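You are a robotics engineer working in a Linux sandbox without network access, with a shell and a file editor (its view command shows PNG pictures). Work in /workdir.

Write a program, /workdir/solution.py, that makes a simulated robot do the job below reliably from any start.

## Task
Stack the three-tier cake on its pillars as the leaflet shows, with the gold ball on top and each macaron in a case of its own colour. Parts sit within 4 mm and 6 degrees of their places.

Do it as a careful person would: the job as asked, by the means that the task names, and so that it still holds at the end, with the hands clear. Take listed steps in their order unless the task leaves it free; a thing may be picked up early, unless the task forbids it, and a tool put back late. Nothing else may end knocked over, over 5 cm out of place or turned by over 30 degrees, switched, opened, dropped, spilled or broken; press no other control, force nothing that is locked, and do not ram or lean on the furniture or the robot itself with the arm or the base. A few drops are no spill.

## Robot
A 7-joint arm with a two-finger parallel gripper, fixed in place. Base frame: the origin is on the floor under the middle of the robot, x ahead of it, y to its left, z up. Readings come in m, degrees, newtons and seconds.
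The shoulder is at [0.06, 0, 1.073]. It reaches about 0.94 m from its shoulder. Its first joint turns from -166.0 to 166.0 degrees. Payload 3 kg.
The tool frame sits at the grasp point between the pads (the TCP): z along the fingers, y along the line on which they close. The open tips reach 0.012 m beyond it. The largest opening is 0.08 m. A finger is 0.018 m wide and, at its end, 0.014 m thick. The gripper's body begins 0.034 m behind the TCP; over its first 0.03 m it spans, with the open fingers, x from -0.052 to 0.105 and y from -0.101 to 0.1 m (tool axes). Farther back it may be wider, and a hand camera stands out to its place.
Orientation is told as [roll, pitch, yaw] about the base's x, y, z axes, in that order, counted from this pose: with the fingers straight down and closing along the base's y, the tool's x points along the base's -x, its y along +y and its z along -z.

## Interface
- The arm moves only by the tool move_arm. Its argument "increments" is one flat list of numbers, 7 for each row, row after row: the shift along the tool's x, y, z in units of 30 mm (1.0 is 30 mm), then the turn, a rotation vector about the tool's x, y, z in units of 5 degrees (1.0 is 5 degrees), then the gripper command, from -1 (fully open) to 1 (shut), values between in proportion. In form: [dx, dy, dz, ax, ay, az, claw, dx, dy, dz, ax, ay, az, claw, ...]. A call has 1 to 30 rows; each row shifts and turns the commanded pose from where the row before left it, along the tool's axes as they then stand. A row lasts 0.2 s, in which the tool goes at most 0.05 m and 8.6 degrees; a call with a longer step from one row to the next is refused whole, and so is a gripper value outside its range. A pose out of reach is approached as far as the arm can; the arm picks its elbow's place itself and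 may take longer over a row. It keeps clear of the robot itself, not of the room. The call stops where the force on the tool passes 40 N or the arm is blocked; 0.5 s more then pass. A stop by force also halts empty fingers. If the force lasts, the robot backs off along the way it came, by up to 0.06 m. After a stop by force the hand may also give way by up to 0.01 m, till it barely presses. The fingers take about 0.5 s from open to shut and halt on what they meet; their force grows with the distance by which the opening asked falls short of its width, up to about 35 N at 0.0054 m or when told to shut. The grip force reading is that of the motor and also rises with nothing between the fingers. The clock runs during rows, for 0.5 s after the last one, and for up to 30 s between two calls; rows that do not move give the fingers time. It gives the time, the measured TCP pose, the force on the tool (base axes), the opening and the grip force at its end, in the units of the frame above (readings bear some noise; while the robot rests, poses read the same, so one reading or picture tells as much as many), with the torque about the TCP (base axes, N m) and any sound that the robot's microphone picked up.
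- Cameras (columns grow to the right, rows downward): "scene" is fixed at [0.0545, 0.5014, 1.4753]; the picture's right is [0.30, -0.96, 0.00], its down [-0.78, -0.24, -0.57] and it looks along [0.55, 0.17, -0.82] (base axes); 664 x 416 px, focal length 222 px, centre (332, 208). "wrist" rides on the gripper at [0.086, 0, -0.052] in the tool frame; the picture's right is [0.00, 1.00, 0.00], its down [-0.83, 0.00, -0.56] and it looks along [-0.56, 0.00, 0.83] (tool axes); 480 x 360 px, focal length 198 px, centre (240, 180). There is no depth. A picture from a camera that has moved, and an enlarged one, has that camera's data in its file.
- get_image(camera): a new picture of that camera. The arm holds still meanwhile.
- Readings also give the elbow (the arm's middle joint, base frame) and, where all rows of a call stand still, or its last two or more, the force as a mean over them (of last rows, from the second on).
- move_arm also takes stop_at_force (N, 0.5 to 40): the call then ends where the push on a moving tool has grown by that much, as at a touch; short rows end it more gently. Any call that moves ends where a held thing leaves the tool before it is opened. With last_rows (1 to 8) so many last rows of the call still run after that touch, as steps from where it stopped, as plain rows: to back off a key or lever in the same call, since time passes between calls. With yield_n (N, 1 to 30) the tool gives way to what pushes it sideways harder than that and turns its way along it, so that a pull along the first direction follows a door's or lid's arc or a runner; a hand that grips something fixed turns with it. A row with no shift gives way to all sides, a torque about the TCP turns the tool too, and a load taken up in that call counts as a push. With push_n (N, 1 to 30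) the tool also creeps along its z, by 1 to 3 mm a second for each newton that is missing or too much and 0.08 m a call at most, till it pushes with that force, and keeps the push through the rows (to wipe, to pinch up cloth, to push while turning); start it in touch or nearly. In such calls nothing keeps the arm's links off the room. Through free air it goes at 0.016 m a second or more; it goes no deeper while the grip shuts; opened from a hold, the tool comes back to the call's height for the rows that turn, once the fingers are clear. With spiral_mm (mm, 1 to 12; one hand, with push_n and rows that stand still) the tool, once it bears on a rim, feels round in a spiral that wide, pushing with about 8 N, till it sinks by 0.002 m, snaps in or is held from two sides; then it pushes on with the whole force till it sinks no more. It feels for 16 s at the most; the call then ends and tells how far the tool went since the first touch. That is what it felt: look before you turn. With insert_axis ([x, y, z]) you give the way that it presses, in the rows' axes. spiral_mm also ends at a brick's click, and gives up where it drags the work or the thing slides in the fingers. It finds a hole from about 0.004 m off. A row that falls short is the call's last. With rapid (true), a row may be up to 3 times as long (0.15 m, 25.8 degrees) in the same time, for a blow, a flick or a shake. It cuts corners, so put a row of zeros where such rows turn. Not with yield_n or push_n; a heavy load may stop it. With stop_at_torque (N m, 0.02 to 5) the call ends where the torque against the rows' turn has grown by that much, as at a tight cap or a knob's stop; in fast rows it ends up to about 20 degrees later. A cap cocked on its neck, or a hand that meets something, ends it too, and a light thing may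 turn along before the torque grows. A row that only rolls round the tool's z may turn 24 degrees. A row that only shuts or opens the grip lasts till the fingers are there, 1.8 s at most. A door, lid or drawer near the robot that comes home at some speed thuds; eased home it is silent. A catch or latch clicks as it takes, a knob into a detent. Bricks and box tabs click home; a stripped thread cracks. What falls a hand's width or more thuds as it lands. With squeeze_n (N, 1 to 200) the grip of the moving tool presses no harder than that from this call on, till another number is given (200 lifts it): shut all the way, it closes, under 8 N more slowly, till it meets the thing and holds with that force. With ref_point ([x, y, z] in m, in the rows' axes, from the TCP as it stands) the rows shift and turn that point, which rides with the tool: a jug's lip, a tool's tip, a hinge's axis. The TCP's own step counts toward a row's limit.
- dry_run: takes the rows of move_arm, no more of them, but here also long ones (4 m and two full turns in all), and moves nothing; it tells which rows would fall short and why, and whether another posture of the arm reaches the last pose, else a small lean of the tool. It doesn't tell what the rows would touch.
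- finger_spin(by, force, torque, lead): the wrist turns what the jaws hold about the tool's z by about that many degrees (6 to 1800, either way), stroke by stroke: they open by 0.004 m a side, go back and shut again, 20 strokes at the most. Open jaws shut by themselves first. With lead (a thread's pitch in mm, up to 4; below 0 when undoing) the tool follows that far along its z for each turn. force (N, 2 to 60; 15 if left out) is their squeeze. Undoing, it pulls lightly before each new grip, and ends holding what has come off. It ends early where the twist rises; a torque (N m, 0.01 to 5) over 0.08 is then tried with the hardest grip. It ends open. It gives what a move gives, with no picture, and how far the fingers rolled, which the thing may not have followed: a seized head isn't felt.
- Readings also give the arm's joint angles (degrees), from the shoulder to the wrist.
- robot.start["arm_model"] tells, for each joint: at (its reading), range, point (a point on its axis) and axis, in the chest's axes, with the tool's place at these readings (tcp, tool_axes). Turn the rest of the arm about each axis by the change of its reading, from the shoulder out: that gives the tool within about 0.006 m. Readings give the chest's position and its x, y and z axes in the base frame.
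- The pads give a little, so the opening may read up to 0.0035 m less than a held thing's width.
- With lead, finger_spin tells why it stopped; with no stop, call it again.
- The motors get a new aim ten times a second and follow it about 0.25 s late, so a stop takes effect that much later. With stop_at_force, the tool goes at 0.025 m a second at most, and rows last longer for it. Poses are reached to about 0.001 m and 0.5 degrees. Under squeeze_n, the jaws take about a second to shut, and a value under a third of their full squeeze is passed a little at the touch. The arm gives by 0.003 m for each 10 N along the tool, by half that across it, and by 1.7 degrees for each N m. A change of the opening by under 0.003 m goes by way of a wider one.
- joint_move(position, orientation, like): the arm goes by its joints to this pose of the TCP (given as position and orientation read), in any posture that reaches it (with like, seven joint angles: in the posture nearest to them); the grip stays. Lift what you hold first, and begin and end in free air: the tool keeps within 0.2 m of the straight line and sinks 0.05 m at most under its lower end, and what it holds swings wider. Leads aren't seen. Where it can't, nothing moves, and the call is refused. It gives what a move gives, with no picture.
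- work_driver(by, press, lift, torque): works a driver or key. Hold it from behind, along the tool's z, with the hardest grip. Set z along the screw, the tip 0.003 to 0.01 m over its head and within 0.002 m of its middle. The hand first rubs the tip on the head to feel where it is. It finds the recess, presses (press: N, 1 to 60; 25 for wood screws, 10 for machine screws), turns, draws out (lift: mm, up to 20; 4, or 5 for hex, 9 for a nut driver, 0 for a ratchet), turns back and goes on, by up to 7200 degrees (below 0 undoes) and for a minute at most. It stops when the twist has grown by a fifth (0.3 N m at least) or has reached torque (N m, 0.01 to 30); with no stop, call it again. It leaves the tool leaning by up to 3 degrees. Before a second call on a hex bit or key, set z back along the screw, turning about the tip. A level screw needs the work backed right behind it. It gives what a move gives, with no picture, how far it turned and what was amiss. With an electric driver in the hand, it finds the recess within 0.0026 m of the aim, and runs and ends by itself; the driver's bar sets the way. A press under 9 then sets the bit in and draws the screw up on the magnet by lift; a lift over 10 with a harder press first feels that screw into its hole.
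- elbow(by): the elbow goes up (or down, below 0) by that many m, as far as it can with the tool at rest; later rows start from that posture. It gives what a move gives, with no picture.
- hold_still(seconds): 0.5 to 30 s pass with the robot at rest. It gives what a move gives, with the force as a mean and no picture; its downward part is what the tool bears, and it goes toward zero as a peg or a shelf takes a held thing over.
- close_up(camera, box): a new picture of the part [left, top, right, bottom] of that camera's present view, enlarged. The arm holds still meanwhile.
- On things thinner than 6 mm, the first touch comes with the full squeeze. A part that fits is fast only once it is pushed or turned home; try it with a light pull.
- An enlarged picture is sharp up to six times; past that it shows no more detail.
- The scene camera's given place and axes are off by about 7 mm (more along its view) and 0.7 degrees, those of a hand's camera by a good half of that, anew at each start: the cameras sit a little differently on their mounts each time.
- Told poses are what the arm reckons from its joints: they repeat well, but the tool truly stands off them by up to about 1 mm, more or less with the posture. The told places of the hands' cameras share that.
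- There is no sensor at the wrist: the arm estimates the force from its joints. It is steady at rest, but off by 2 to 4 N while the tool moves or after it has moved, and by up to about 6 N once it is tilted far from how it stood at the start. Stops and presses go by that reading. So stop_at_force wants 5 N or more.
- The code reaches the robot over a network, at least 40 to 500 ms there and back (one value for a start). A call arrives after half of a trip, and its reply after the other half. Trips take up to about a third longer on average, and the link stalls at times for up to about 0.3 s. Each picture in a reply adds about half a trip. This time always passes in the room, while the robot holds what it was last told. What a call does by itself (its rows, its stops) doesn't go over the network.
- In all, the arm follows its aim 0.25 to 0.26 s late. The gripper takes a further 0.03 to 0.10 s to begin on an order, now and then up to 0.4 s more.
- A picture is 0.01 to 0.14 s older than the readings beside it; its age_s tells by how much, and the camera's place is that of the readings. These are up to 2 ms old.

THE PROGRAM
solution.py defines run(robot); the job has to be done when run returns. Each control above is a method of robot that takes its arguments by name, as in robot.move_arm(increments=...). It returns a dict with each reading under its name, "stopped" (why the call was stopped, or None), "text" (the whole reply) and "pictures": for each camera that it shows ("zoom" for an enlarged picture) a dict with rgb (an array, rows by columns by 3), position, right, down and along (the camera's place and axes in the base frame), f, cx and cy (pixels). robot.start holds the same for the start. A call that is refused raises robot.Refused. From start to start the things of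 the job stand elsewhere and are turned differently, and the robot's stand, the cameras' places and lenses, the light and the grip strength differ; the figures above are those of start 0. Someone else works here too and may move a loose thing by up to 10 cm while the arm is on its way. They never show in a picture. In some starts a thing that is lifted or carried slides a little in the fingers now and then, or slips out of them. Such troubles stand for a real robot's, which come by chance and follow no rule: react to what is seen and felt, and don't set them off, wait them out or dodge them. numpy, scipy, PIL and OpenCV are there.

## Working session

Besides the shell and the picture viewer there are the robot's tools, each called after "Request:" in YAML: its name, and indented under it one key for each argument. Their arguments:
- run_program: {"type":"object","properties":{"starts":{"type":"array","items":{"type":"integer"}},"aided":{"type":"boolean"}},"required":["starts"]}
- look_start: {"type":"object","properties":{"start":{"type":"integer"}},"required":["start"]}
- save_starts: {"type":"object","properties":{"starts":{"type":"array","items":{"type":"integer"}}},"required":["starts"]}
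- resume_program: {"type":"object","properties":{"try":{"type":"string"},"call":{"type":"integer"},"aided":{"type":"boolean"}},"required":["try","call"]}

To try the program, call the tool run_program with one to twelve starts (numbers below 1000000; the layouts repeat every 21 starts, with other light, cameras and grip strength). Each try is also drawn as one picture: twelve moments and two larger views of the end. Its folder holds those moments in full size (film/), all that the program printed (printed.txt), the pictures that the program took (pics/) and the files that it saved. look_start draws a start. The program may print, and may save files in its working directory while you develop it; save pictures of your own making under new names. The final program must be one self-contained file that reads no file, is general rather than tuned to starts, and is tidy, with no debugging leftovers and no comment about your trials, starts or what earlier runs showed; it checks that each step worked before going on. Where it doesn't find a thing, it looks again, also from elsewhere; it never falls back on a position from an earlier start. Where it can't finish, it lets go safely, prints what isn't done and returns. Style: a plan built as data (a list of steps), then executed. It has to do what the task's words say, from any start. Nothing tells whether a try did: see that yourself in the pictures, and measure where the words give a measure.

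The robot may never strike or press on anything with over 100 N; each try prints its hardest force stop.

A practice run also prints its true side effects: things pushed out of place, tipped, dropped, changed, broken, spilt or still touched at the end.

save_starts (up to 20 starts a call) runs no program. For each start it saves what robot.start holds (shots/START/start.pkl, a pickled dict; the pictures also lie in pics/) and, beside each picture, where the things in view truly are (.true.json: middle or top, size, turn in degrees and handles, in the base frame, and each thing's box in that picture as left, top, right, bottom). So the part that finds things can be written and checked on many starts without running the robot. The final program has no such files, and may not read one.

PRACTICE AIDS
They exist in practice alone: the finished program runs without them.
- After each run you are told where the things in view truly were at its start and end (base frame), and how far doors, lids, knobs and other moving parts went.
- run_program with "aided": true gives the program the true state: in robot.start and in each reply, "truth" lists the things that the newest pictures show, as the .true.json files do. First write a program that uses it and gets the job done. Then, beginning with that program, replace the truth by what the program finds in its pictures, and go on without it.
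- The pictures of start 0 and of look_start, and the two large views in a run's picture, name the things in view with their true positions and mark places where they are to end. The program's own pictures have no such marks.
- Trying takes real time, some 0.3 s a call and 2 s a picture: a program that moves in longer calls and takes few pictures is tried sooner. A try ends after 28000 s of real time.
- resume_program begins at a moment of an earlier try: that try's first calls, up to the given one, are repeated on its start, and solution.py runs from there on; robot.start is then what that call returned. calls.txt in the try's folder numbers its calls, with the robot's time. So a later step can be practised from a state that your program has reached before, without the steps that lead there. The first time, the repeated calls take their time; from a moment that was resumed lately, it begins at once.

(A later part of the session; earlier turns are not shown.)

```bash
cd /workdir; ls; wc src/*.py; cat dev/build.sh; cat src/10_head.py src/30_motion.py
```

```text
__pycache__
dev
pics
runs
shots
solution.py
src
start0
   176    563   4745 src/10_head.py
    77    404   3563 src/15_solids.py
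   298   1709  14955 src/20_vision.py
   385   2566  19713 src/25_models.py
   185   1091   9516 src/30_motion.py
   274   1930  15520 src/40_find.py
   178   1238  10760 src/50_scene.py
   190   1310  11683 src/60_hand.py
   530   3071  29390 src/70_job.py
  2293  13882 119845 total
#!/bin/bash
# build.sh [extra dev files...]
cd /workdir; cat src/*.py "$@" > solution.py; python3 -m py_compile solution.py && wc -l solution.py
"""Stacks the three-tier cake in the leaflet's order.

The hand camera is calibrated on the bottom tier's sockets, every part is measured just before it is
gripped and again in the hand, and every placing is felt home and then checked in a picture.
Lengths are in metres, angles in degrees, and a part's origin is the middle of its underside.
"""
import itertools
from contextlib import suppress
from dataclasses import dataclass, replace
from functools import cached_property

import cv2
import numpy as np
from scipy.ndimage import gaussian_filter1d
from scipy.optimize import least_squares
from scipy.spatial.transform import Rotation

X, Y, Z = np.eye(3)

USUAL_COUNTER_HEIGHT = 0.74
SHOULDER = np.array([0.06, 0.0, 1.073])
FINGER_TIP, FULL_OPENING, CEILING = 0.012, 0.08, 1.13


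class Trouble(Exception):
    """An attempt at a step has failed."""


class NoWay(Trouble):
    """The arm can't get to a pose."""


class Lost(Trouble):
    """A part isn't in sight anywhere on the counter."""


class Slipped(Trouble):
    """The held part has left the fingers."""


# ---------------------------------------------------------------------------------------- geometry

def unit(v):
    return v / np.maximum(np.linalg.norm(v, axis=-1, keepdims=True), 1e-12)


def flat(v):
    return np.asarray(v) * [1.0, 1.0, 0.0]


def heading(angle):
    a = np.radians(angle)
    return np.stack([np.cos(a), np.sin(a), np.zeros_like(a)], axis=-1)


def bearing(v):
    return np.degrees(np.arctan2(v[..., 1], v[..., 0]))


def wrap(angle, period=360.0):
    return (angle + period / 2) % period - period / 2


def turn(axis, angle=1.0):
    return Rotation.from_rotvec(np.radians(angle) * np.asarray(axis, float)).as_matrix()


def turn_vector(R):
    return np.degrees(Rotation.from_matrix(R).as_rotvec())


def angle_between(a, b):
    return float(np.degrees(np.arccos(np.clip(unit(a) @ unit(b), -1.0, 1.0))))


def swing(a, b):
    """The smallest rotation that takes direction a to direction b."""
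    return turn(unit(np.cross(a, b)), angle_between(a, b))


def pointing(axis):
    """Axes with z along a direction and y level."""
    return turn(Z, bearing(axis)) @ turn(Y, angle_between(axis, Z))


FINGERS_DOWN = np.diag([-1.0, 1.0, -1.0])


def hand_axes(yaw, pitch=0.0):
    """Fingers down and turned by yaw; a positive pitch raises the camera's side."""
    return turn(Z, yaw) @ FINGERS_DOWN @ turn(Y, pitch)


class Pose:
    def __init__(self, p=(0.0, 0.0, 0.0), R=np.eye(3)):
        self.p, self.R = np.array(p, float), np.array(R, float)

    def __matmul__(self, other):
        return Pose(self.p + self.R @ other.p, self.R @ other.R)

    def __call__(self, points):
        return np.asarray(points) @ self.R.T + self.p

    @property
    def inverse(self):
        return Pose(-self.R.T @ self.p, self.R.T)

    @property
    def axis(self):
        return self.R[:, 2]

    @property
    def yaw(self):
        return float(bearing(swing(self.axis, Z) @ self.R[:, 0]))

    @property
    def lean(self):
        return angle_between(self.axis, Z)

    @property
    def unspun(self):
        """The same axis, with y level."""
        return Pose(self.p, pointing(self.axis))

    def shifted(self, shift):
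        return Pose(self.p + shift, self.R)

    def turned(self, R, pivot):
        return Pose(pivot + R @ (self.p - pivot), R @ self.R)

    def toward(self, other, share):
        return Pose(self.p + share * (other.p - self.p), self.R @ turn(turn_vector(self.R.T @ other.R), share))

    def gap(self, other):
        """Distance and angle to another pose."""
        return float(np.linalg.norm(other.p - self.p)), float(np.linalg.norm(turn_vector(self.R.T @ other.R)))


def upright(p, yaw=0.0):
    return Pose(p, turn(Z, yaw))


def spin(yaw):
    return upright(np.zeros(3), yaw)


def circle(radius, z=0.0, count=48):
    return radius * heading(np.arange(count) * 360.0 / count) + z * Z


def span(reach, step):
    return np.arange(-np.floor(reach / step), np.floor(reach / step) + 1) * step


def directions(count):
    """Directions spread evenly over the sphere, from straight up to straight down."""
    z = np.linspace(1, -1, count)[:, None]
    return np.sqrt(1 - z ** 2) * heading(137.508 * np.arange(count)) + z * Z


def apart(a, b):
    return float(np.linalg.norm(flat(a - b)))


def cheapest(costs, count):
    """The numbers of the lowest costs that are finite."""
    return [k for k in np.argsort(costs)[:count] if np.isfinite(costs[k])]


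CAMERA = Pose([0.086, 0.0, -0.052], np.array([[0, 1, 0], [-0.8274, 0, -0.5616], [-0.5616, 0, 0.8274]]).T)


def camera_at(position, axes):
    """The tool pose that puts the hand camera at a position."""
    return Pose(position - axes @ CAMERA.p, axes)


# -------------------------------------------------------------------------------------- kinematics

def azimuth(point):
    return float(bearing(point - SHOULDER))


def angles_round(axis, a, b):
    """The turns about axes from directions a to directions b, which are square to them."""
    return np.degrees(np.arctan2(np.sum(axis * np.cross(a, b), axis=-1), np.sum(a * b, axis=-1)))


def spun(a, axis, angles):
    """Directions turned about axes that are square to them."""
    cos, sin, _ = heading(angles).T[..., None]
    return cos * a + sin * np.cross(axis, a)


class Postures:
    """The arm's joint angles and links for tool poses, to rank them before the robot is asked.

    The elbow is straight over the line from shoulder to wrist, or swivelled round it; the angles hold for the former.
    The robot's stand is in the wrist's way, and the camera's pole on it bounds the first joint.
    """
    UPPER_ARM, FOREARM, WRIST_OFFSET, HAND, LINK_RADIUS = 0.3266, 0.3928, 0.088, 0.21, 0.06
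    SHOULDER_BEND, WRIST_BEND = 14.6, 12.1
    FOREARM_BALLS = ((0.37, 0.0), (0.3, 0.0), (0.22, 0.0), (0.15, 0.05), (0.075, 0.06), (0.0, 0.075), (0.0, 0.0))
    LOW, HIGH = np.array([[-158, -93, -158, 39, -158, -27, -205], [141, 93, 158, 168, 158, 173, 115]])
    STAND = Block(Pose(), (-0.22, -0.13, 0.0), (0.16, 0.23, 0.745))

    def __init__(self, poses, swivel=0.0):
        R = np.array([pose.R for pose in poses])
        fingers = R[:, :, 2]
        wrist = flange = np.array([pose.p for pose in poses]) - self.HAND * fingers - SHOULDER
        for _ in range(4):
            reach, out = np.clip(np.linalg.norm(wrist, axis=1), 0.1, 0.719), unit(wrist)
            at_shoulder, at_wrist = (np.degrees(np.arccos((reach ** 2 + a ** 2 - b ** 2) / (2 * reach * a)))
                                     for a, b in itertools.permutations((self.UPPER_ARM, self.FOREARM)))
            side = spun(unit(np.cross(Z, out)), out, swivel)
            along = spun(out, side, at_wrist + self.WRIST_BEND)
            hinge = unit(np.cross(along, fingers))
            hinge[np.sum(hinge * side, axis=1) < -0.85] *= -1
            wrist = flange - self.WRIST_OFFSET * np.cross(fingers, hinge)
        lift = np.degrees(np.arccos(out[:, 2])) - at_shoulder - self.SHOULDER_BEND
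        self.angles = np.column_stack([
            bearing(out), lift, 0 * lift, at_shoulder + at_wrist + self.SHOULDER_BEND + self.WRIST_BEND, angles_round(along, side, hinge),
            angles_round(hinge, along, fingers), wrap(angles_round(fingers, hinge, R[:, :, 1]) + 45.0) - 45.0])
        self.links = SHOULDER + np.stack([wrist - back * along + aside * hinge for back, aside in self.FOREARM_BALLS] + [flange], axis=1)

    @property
    def bent(self):
        """Whether the elbow stays clear of full stretch, where it could flip over, as well as at the first pose."""
        return self.angles[:, 3].min() >= min(self.LOW[3], self.angles[0, 3])

    @property
    def strain(self):
        """Grows as a posture nears a joint's limit, full stretch, the stand or the wrist's singular line; infinite past a limit."""
        q, gap = self.angles, clearance(self.links, [self.STAND], 0.12) - self.LINK_RADIUS - 0.008
        room = np.column_stack([np.minimum(q - self.LOW, self.HIGH - q) / 25, gap / 0.025])
        return (np.square(np.maximum(1 - room, 0)).sum(axis=1) + 4 * np.square(np.maximum(1 - np.abs(q[:, 5]) / 25, 0))
                + np.square(q[:, 4] / 110) + np.where(room.min(axis=1) < 0, np.inf, 0.0))


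def winding(pose):
    """The hand's yaw, counted on past a half turn as the wrist's range has it."""
    q = Postures([pose]).angles[0]
    by_joints = q[0] - q[4] - q[6]
    return by_joints + wrap(bearing(-swing(pose.axis, -Z) @ pose.R[:, 0]) - by_joints)


def line(start, goal, step=0.02):
    """Poses on a straight way on which the wrist doesn't wind past its limits and a load stays level."""
    yaw = winding(goal) - winding(start)
    unwound = Pose(goal.p, turn(Z, -yaw) @ goal.R)
    distance, angle = start.gap(unwound)
    count = max(1, int(np.ceil(max(distance / step, max(angle, abs(yaw)) / 10))))
    poses = [start.toward(unwound, k / count) for k in range(1, count + 1)]
    return [pose.turned(turn(Z, yaw * k / count), pose.p) for k, pose in enumerate(poses, 1)]


# --------------------------------------------------------------------------------------------- arm

class Arm:
    """Moves the tool along lists of poses and keeps track of the pose last commanded."""

    def __init__(self, robot):
        self.robot = robot
        self.claw = max(-1.0, 1 - 2 * robot.start["opening"] / FULL_OPENING)
        self.held_width = 0.0
        self.read(robot.start)
        self.home, self.aim, self.readings = self.pose, self.pose, 1

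    def read(self, reply):
        R = Rotation.from_euler("xyz", reply["orientation"], degrees=True).as_matrix()
        self.pose = Pose(reply["position"], R @ FINGERS_DOWN)
        self.opening, self.joints = reply["opening"], np.array(reply["joint angles"])

    def rows(self, path):
        return [float(v) for a, b in zip([self.aim] + path, path)
                for v in (*(a.R.T @ (b.p - a.p) / 0.03), *(turn_vector(a.R.T @ b.R) / 5), self.claw)]

    def can_follow(self, path):
        picks = np.unique(np.linspace(0, len(path) - 1, 30).round().astype(int))
        try:
            return "would fall short" not in self.robot.dry_run(increments=self.rows([path[k] for k in picks]))
        except self.robot.Refused:
            return False

    def paced(self, path, speed):
        """One pose for each row, starting and ending gently."""
        knots = [self.aim] + path
        efforts = [max(d / (0.2 * speed), a / min(8.0, 50 * speed), 1e-9)
                   for d, a in (p.gap(q) for p, q in zip(knots, path))]
        marks = np.concatenate([[0.0], np.cumsum(efforts)])
        count = int(np.ceil(marks[-1])) + (2 if marks[-1] > 1 else 0)
        pace = np.minimum(np.minimum(np.arange(1, count + 1), np.arange(count, 0, -1)), 2.5) if count > 3 else np.ones(count)
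        places = np.interp(np.cumsum(pace) / pace.sum() * marks[-1], marks, np.arange(len(knots)))
        legs = np.minimum(places.astype(int), len(path) - 1)
        return [knots[leg].toward(knots[leg + 1], place - leg) for leg, place in zip(legs, places)]

    def follow(self, path, speed=0.18, rest=0, **options):
        """Runs through the poses; gives the reason where the robot stopped early."""
        poses = self.paced(path, speed)
        poses += [poses[-1]] * rest
        for first in range(0, len(poses), 30):
            chunk = poses[first:first + 30]
            reply = self.robot.move_arm(increments=self.rows(chunk), **options)
            self.read(reply)
            self.aim, self.readings = (self.pose, 1) if reply["stopped"] else (chunk[-1], self.readings)
            if self.held_width and (self.opening < 0.4 * self.held_width or "left the tool" in str(reply["stopped"])):
                raise Slipped("it slipped from the fingers")
            if reply["stopped"]:
                return reply["stopped"]
        self.readings = min(self.readings + 1, 4)
        self.aim = self.aim.toward(self.pose, 1.0 if self.aim.gap(self.pose)[0] > 0.004 else 1 / self.readings)
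        return None

    def move(self, path, speed=0.18, rest=0):
        stopped = self.follow(path, speed, rest)
        if stopped:
            raise Trouble(f"the arm was stopped: {stopped}")

    def touch(self, goal, force, speed=0.025):
        """Goes straight toward a pose and tells whether the tool met something first."""
        return self.follow([goal], speed, stop_at_force=force) is not None

    def feel_to(self, goal, speed=0.025):
        """Goes gently to a pose that should be free."""
        self.touch(goal, 7.0, speed)
        if self.pose.gap(goal)[0] > 0.003:
            raise Trouble("the fingers met something on the way")

    @property
    def askew(self):
        """Whether the elbow has swivelled or the wrist has flipped on the way."""
        return abs(self.joints[2]) > 20 or self.joints[3] < 28 or abs(self.joints[4] - Postures([self.aim]).angles[0, 4]) > 70

    def pose_at(self, joints):
        pose, model, chest = self.home, self.robot.start["arm_model"], self.robot.start["chest position"]
        for point, axis, change in list(zip(model["point"], model["axis"], joints - model["at"]))[::-1]:
            pose = pose.turned(turn(axis, change), np.add(chest, point))
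        return pose

    def go_by_joints(self, goal, like):
        """Tells whether the robot went to the pose."""
        orientation = Rotation.from_matrix(goal.R @ FINGERS_DOWN).as_euler("xyz", degrees=True)
        try:
            self.read(self.robot.joint_move(position=goal.p.tolist(), orientation=orientation.tolist(), like=like.tolist()))
        except self.robot.Refused:
            return False
        self.aim, self.readings = self.pose, 1
        return True

    def raise_elbow(self):
        with suppress(self.robot.Refused):
            self.read(self.robot.elbow(by=0.3))

    def set_opening(self, width, **options):
        self.claw = float(np.clip(1 - 2 * width / FULL_OPENING, -1, 1))
        self.read(self.robot.move_arm(increments=self.rows([self.aim]), **options))

    def squeeze(self, force):
        """Shuts the fingers with at most that force and gives it time to build up."""
        self.set_opening(0.0, squeeze_n=force)
        self.read(self.robot.move_arm(increments=self.rows([self.aim] * 4)))
```

```bash
cd /workdir; cat src/60_hand.py
```

```text
# -------------------------------------------------------------------------------------------- hand

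class Hand:
    """Plans and makes the moves of the hand, its camera and what it holds, clear of the scene."""

    def __init__(self, robot, scene):
        self.robot, self.scene, self.arm = robot, scene, Arm(robot)
        self.lens = Lens(np.median(robot.start["pictures"]["wrist"]["rgb"].reshape(-1, 3), axis=0))
        self.held = self.grip = None
        self.barred = []

    @property
    def load(self):
        """The held part where it is now; its pose in self.held is in the tool's frame."""
        return Thing(self.held.shape, self.arm.pose @ self.held.pose)

    def skin(self):
        load = [self.held.pose(self.held.shape.skin)] if self.held else []
        return np.vstack([HAND_SKIN, finger_skin(self.arm.opening)] + load)

    def seen_as(self, shape):
        """What the hand camera sees of a part between the fingers."""
        return Profile(shape) if isinstance(shape, UpperTier) and angle_between(self.arm.pose.axis, -Z) > 60 else shape

    def room(self, poses, skin, solids, floor=0.0):
        """How far the skin stays from the solids, and from a floor over the counter, in each pose."""
        batches = (np.array([pose(skin) for pose in poses[first:first + 500]]) for first in range(0, len(poses), 500))
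        return np.concatenate([np.minimum(clearance(points, solids), self.scene.above_counter(points).min(axis=1) - floor)
                               for points in batches])

    def elbow_room(self, poses, solids):
        """How far the arm's links stay from the solids and the counter, however the elbow swivels on the way."""
        links = np.concatenate([Postures(poses, swivel).links for swivel in (-30, 0, 30)], axis=1)
        return np.minimum(clearance(links, solids, 0.12), self.scene.above_counter(links).min(axis=1)) - Postures.LINK_RADIUS

    def strain(self, poses):
        """The arm's strain in each pose; being near the scene camera adds to it."""
        postures = Postures(poses)
        return postures.strain + 2.0 * (clearance(postures.links, [self.scene.scene_camera], 0.1) < Postures.LINK_RADIUS)

    def rate(self, poses, opening, solids):
        """The cost of working in each pose with the fingers at an opening; poses to which no way was found are barred."""
        places, axes = np.array([pose.p for pose in poses]), np.array([pose.R for pose in poses])
        costs = self.strain(poses) + np.square(np.degrees(np.arccos(np.clip(-axes[:, 2, 2], -1, 1))) / 45)
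        for pose in self.barred:
            costs[(np.linalg.norm(places - pose.p, axis=1) < 0.025) & (np.linalg.norm(axes - pose.R, axis=(1, 2)) < 0.3)] = np.inf
        for gauge, least, ample in ((lambda left: self.room(left, finger_skin(opening), solids, -0.001), 0.001, 0.008),
                                    (lambda left: self.room(left, HAND_SKIN, solids), 0.003, 0.025),
                                    (lambda left: self.elbow_room(left, solids), 0.005, 0.04)):
            left = np.flatnonzero(np.isfinite(costs))
            if len(left):
                room = gauge([poses[k] for k in left])
                costs[left] += np.where(room > least, 3 * np.square(np.maximum(1 - room / ample, 0)), np.inf)
        return costs

    def detour(self, poses):
        """How long the way to each pose is, roughly."""
        q = Postures([self.arm.aim] + poses).angles
        return np.linalg.norm([pose.p - self.arm.aim.p for pose in poses], axis=1) / 0.5 + np.abs(q[1:, 6] - q[0, 6]) / 300

    def routes(self, goal, margin):
        """Ways that clear the scene: the straight one, and the lowest ones up, across and down, some of them bowed."""
        start, skin, solids = self.arm.aim, self.skin(), self.scene.solids()

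        def room(poses, floor=0.0):
            return np.minimum(self.room(poses, skin, solids, floor), self.elbow_room(poses, solids))

        def raised(end, height, pull):
            radius = apart(end.p, SHOULDER)
            outward = np.clip(radius - pull, min(radius, 0.42), max(radius, 0.68)) - radius
            return end.shifted(max(height - end.p[2], 0) * Z + outward * unit(flat(end.p - SHOULDER)))

        ends = np.minimum(room([start, goal]), margin) - 0.003
        direct = line(start, goal)
        distance, angle = start.gap(goal)
        floor, least = (0.0, ends.min()) if distance < 0.03 and angle < 15 else (0.03, margin)
        if room(direct, floor).min() > least:
            yield direct
        for pull in (0.0, 0.08, -0.06, 0.18):
            for height in np.arange(min(start.p[2], goal.p[2]), CEILING + 0.02, 0.02):
                a, b = (raised(end, height, pull) for end in (start, goal))
                legs = line(start, a), line(a, b), line(b, goal)
                if room([a] + legs[1], 0.03).min() > margin and all(room(leg).min() > end for leg, end in zip(legs[::2], ends)):
                    yield legs[0] + legs[1] + legs[2]
                    break

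    def ways(self, goals):
        """The numbers of the goals with ways to them that the arm can follow; ways that strain the wrist come last."""
        for easy, margins in ((True, (0.02, 0.008)), (False, (0.012,))):
            for (number, goal), margin in itertools.product(enumerate(goals), margins):
                for path in self.routes(goal, margin):
                    postures = Postures(path)
                    if postures.bent and np.isfinite(postures.strain).all() == easy and self.arm.can_follow(path):
                        yield number, path

    def travel(self, *goals):
        """Goes to the first of the poses to which there is a way, and gives its number."""
        found = next(self.ways(goals), None) or (self.unbend() and next(self.ways(goals), None))
        if not found:
            raise NoWay("there is no clear way to the next pose")
        self.arm.move(found[1], self.held.shape.speed if self.held else Shape.speed, rest=2)
        self.settle()
        return found[0]

    def swing_to(self, goal):
        """Goes by the joints to a pose in the plain posture, if the hand sweeps through free air; tells whether it did."""
        like = Postures([goal]).angles[0]
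        sweep = [self.arm.pose_at(joints) for joints in np.linspace(self.arm.joints, like, 25)]
        room = self.room(sweep, self.skin(), self.scene.solids())
        return room.min() > min(0.04, max(room[0] - 0.002, 0.015)) and self.arm.go_by_joints(goal, like)

    def unbend(self):
        """Takes the wrist out of a backward bend, from which straight ways run into its limits; tells whether it did."""
        here = self.arm.aim
        goals = [Pose(here.p + up * Z + out * heading(azimuth(here.p)), hand_axes(winding(here) + yaw))
                 for up, out, yaw in itertools.product((0.06, 0.14, 0.24), (0.0, -0.08, 0.08), (0, -40, 40))]
        return self.arm.joints[5] < 15 and any(
            self.swing_to(goal) for goal, cost in zip(goals, self.viewing_costs(goals)) if cost < 1.0)

    def settle(self):
        """Brings the arm back to its plain posture; going by the joints does it fully, but sways the tool."""
        if self.arm.askew and (self.held or not self.swing_to(self.arm.aim)):
            self.arm.raise_elbow()

    def rise(self, height, speed=0.06):
        self.arm.move([self.arm.aim.shifted(min(height, CEILING - self.arm.aim.p[2]) * Z)], speed)

    def come_inland(self):
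        """Takes a load well in from the counter's edges, as low as there is room for, so that it isn't carried high beside a drop."""
        scene, solids, skin, path = self.scene, self.scene.solids(), self.skin(), [self.arm.aim]
        while True:
            middle = path[-1](self.held.middle)
            ways = [edge.R[:, 1] for edge in (scene.front, scene.side) if edge.inverse(middle)[1] < scene.SAFE_INLAND]
            if ways and middle[2] < scene.counter + 0.14:
                ways.append(Z)
            steps = [step for step in (path[-1].shifted(0.005 * way) for way in ways) if np.isfinite(self.strain([step])[0])
                     and min(self.room([step], skin, solids)[0], self.elbow_room([step], solids)[0]) > 0.01]
            if not steps:
                break
            path.append(steps[0])
        while len(path) > 2 and not self.arm.can_follow(path):
            path = path[:2 * len(path) // 3]
        if len(path) > 2:
            self.arm.move(path, 0.08, rest=2)

    def picture(self):
        return View(self.robot.get_image(camera="wrist")["pictures"]["wrist"], self.lens, self.arm.opening)

    def close_up(self, thing, margin=0.014):
        """An enlarged picture of the part of the view that holds a thing."""
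        camera = self.arm.pose @ CAMERA @ self.lens.mount
        whole = self.robot.start["pictures"]["wrist"]
        size = np.array(whole["rgb"].shape[1::-1])
        local = camera.inverse(thing.pose(thing.shape.skin))
        pixels = np.clip(size / 2 + whole["f"] * local[:, :2] / np.maximum(local[:, 2:], 0.01), 0, size)
        border = margin * whole["f"] / max(np.median(local[:, 2]), 0.08)
        half = size / 2 * np.clip(((np.ptp(pixels, axis=0) + 2 * border) / size).max(), 1 / 6, 1)
        centre = np.clip((pixels.min(axis=0) + pixels.max(axis=0)) / 2, half, size - half)
        reply = self.robot.close_up(camera="wrist", box=[int(round(v)) for v in (*(centre - half), *(centre + half))])
        return View(reply["pictures"]["zoom"], self.lens, self.arm.opening)

    def viewing_costs(self, poses):
        solids = self.scene.solids()
        room = np.minimum(self.room(poses, self.skin(), solids), self.elbow_room(poses, solids))
        return np.where((room > 0.022) & (np.array([pose.p[2] for pose in poses]) <= CEILING), self.strain(poses), np.inf)

    def look_at(self, thing, distance=0.22, slant=18.0, avoid=None):
        """Brings the camera to where it has a free view of a thing, if asked from another side than before."""
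        point, poses, costs = thing.middle, [], []
        for side, off_axis, steeper, farther in itertools.product(range(-90, 200, 30), (12, 26, 42, 56), (-12, 0, 8), (1.0, 1.35)):
            yaw, angle = azimuth(point) + side, slant + steeper
            back = np.cos(np.radians(angle)) * Z - np.sin(np.radians(angle)) * heading(yaw)
            poses.append(camera_at(point + distance * farther * back, hand_axes(yaw, off_axis - angle)))
            costs.append(abs(steeper) * slant / 700 + farther + abs(off_axis - 26) / 50
                         + (2 * (angle_between(back, avoid - point) < 15) if avoid is not None else 0))
        costs = np.array(costs) + self.detour(poses) + self.viewing_costs(poses)
        marks, others, order = thing.pose(thing.shape.skin[::3]), self.scene.solids(thing), cheapest(costs, 60)
        for k in order:
            costs[k] += 6 * hidden(marks, poses[k](CAMERA.p), others).mean()
        self.travel(*(poses[k] for k in sorted(order, key=costs.__getitem__)[:5]))

    def view_from_above(self, point, height=0.46, pitch=18):
        """A wide view from over a point, or from as near to it as the arm gets."""
        direction, radius = azimuth(point), np.clip(apart(point, SHOULDER), 0.3, 0.62)
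        choices = np.array(list(itertools.product((0.0, -0.04, -0.08, -0.13, 0.05), (0.0, -0.04, 0.04), (0, -30, 30))))
        poses = [camera_at(flat(SHOULDER) + (radius + out) * heading(direction) + (self.scene.counter + height + up) * Z,
                           hand_axes(direction + side, pitch)) for out, up, side in choices]
        self.travel(*(poses[k] for k in cheapest(np.abs(choices) @ [30, 40, 0.05] + self.viewing_costs(poses), 5)))
        return self.picture()
```

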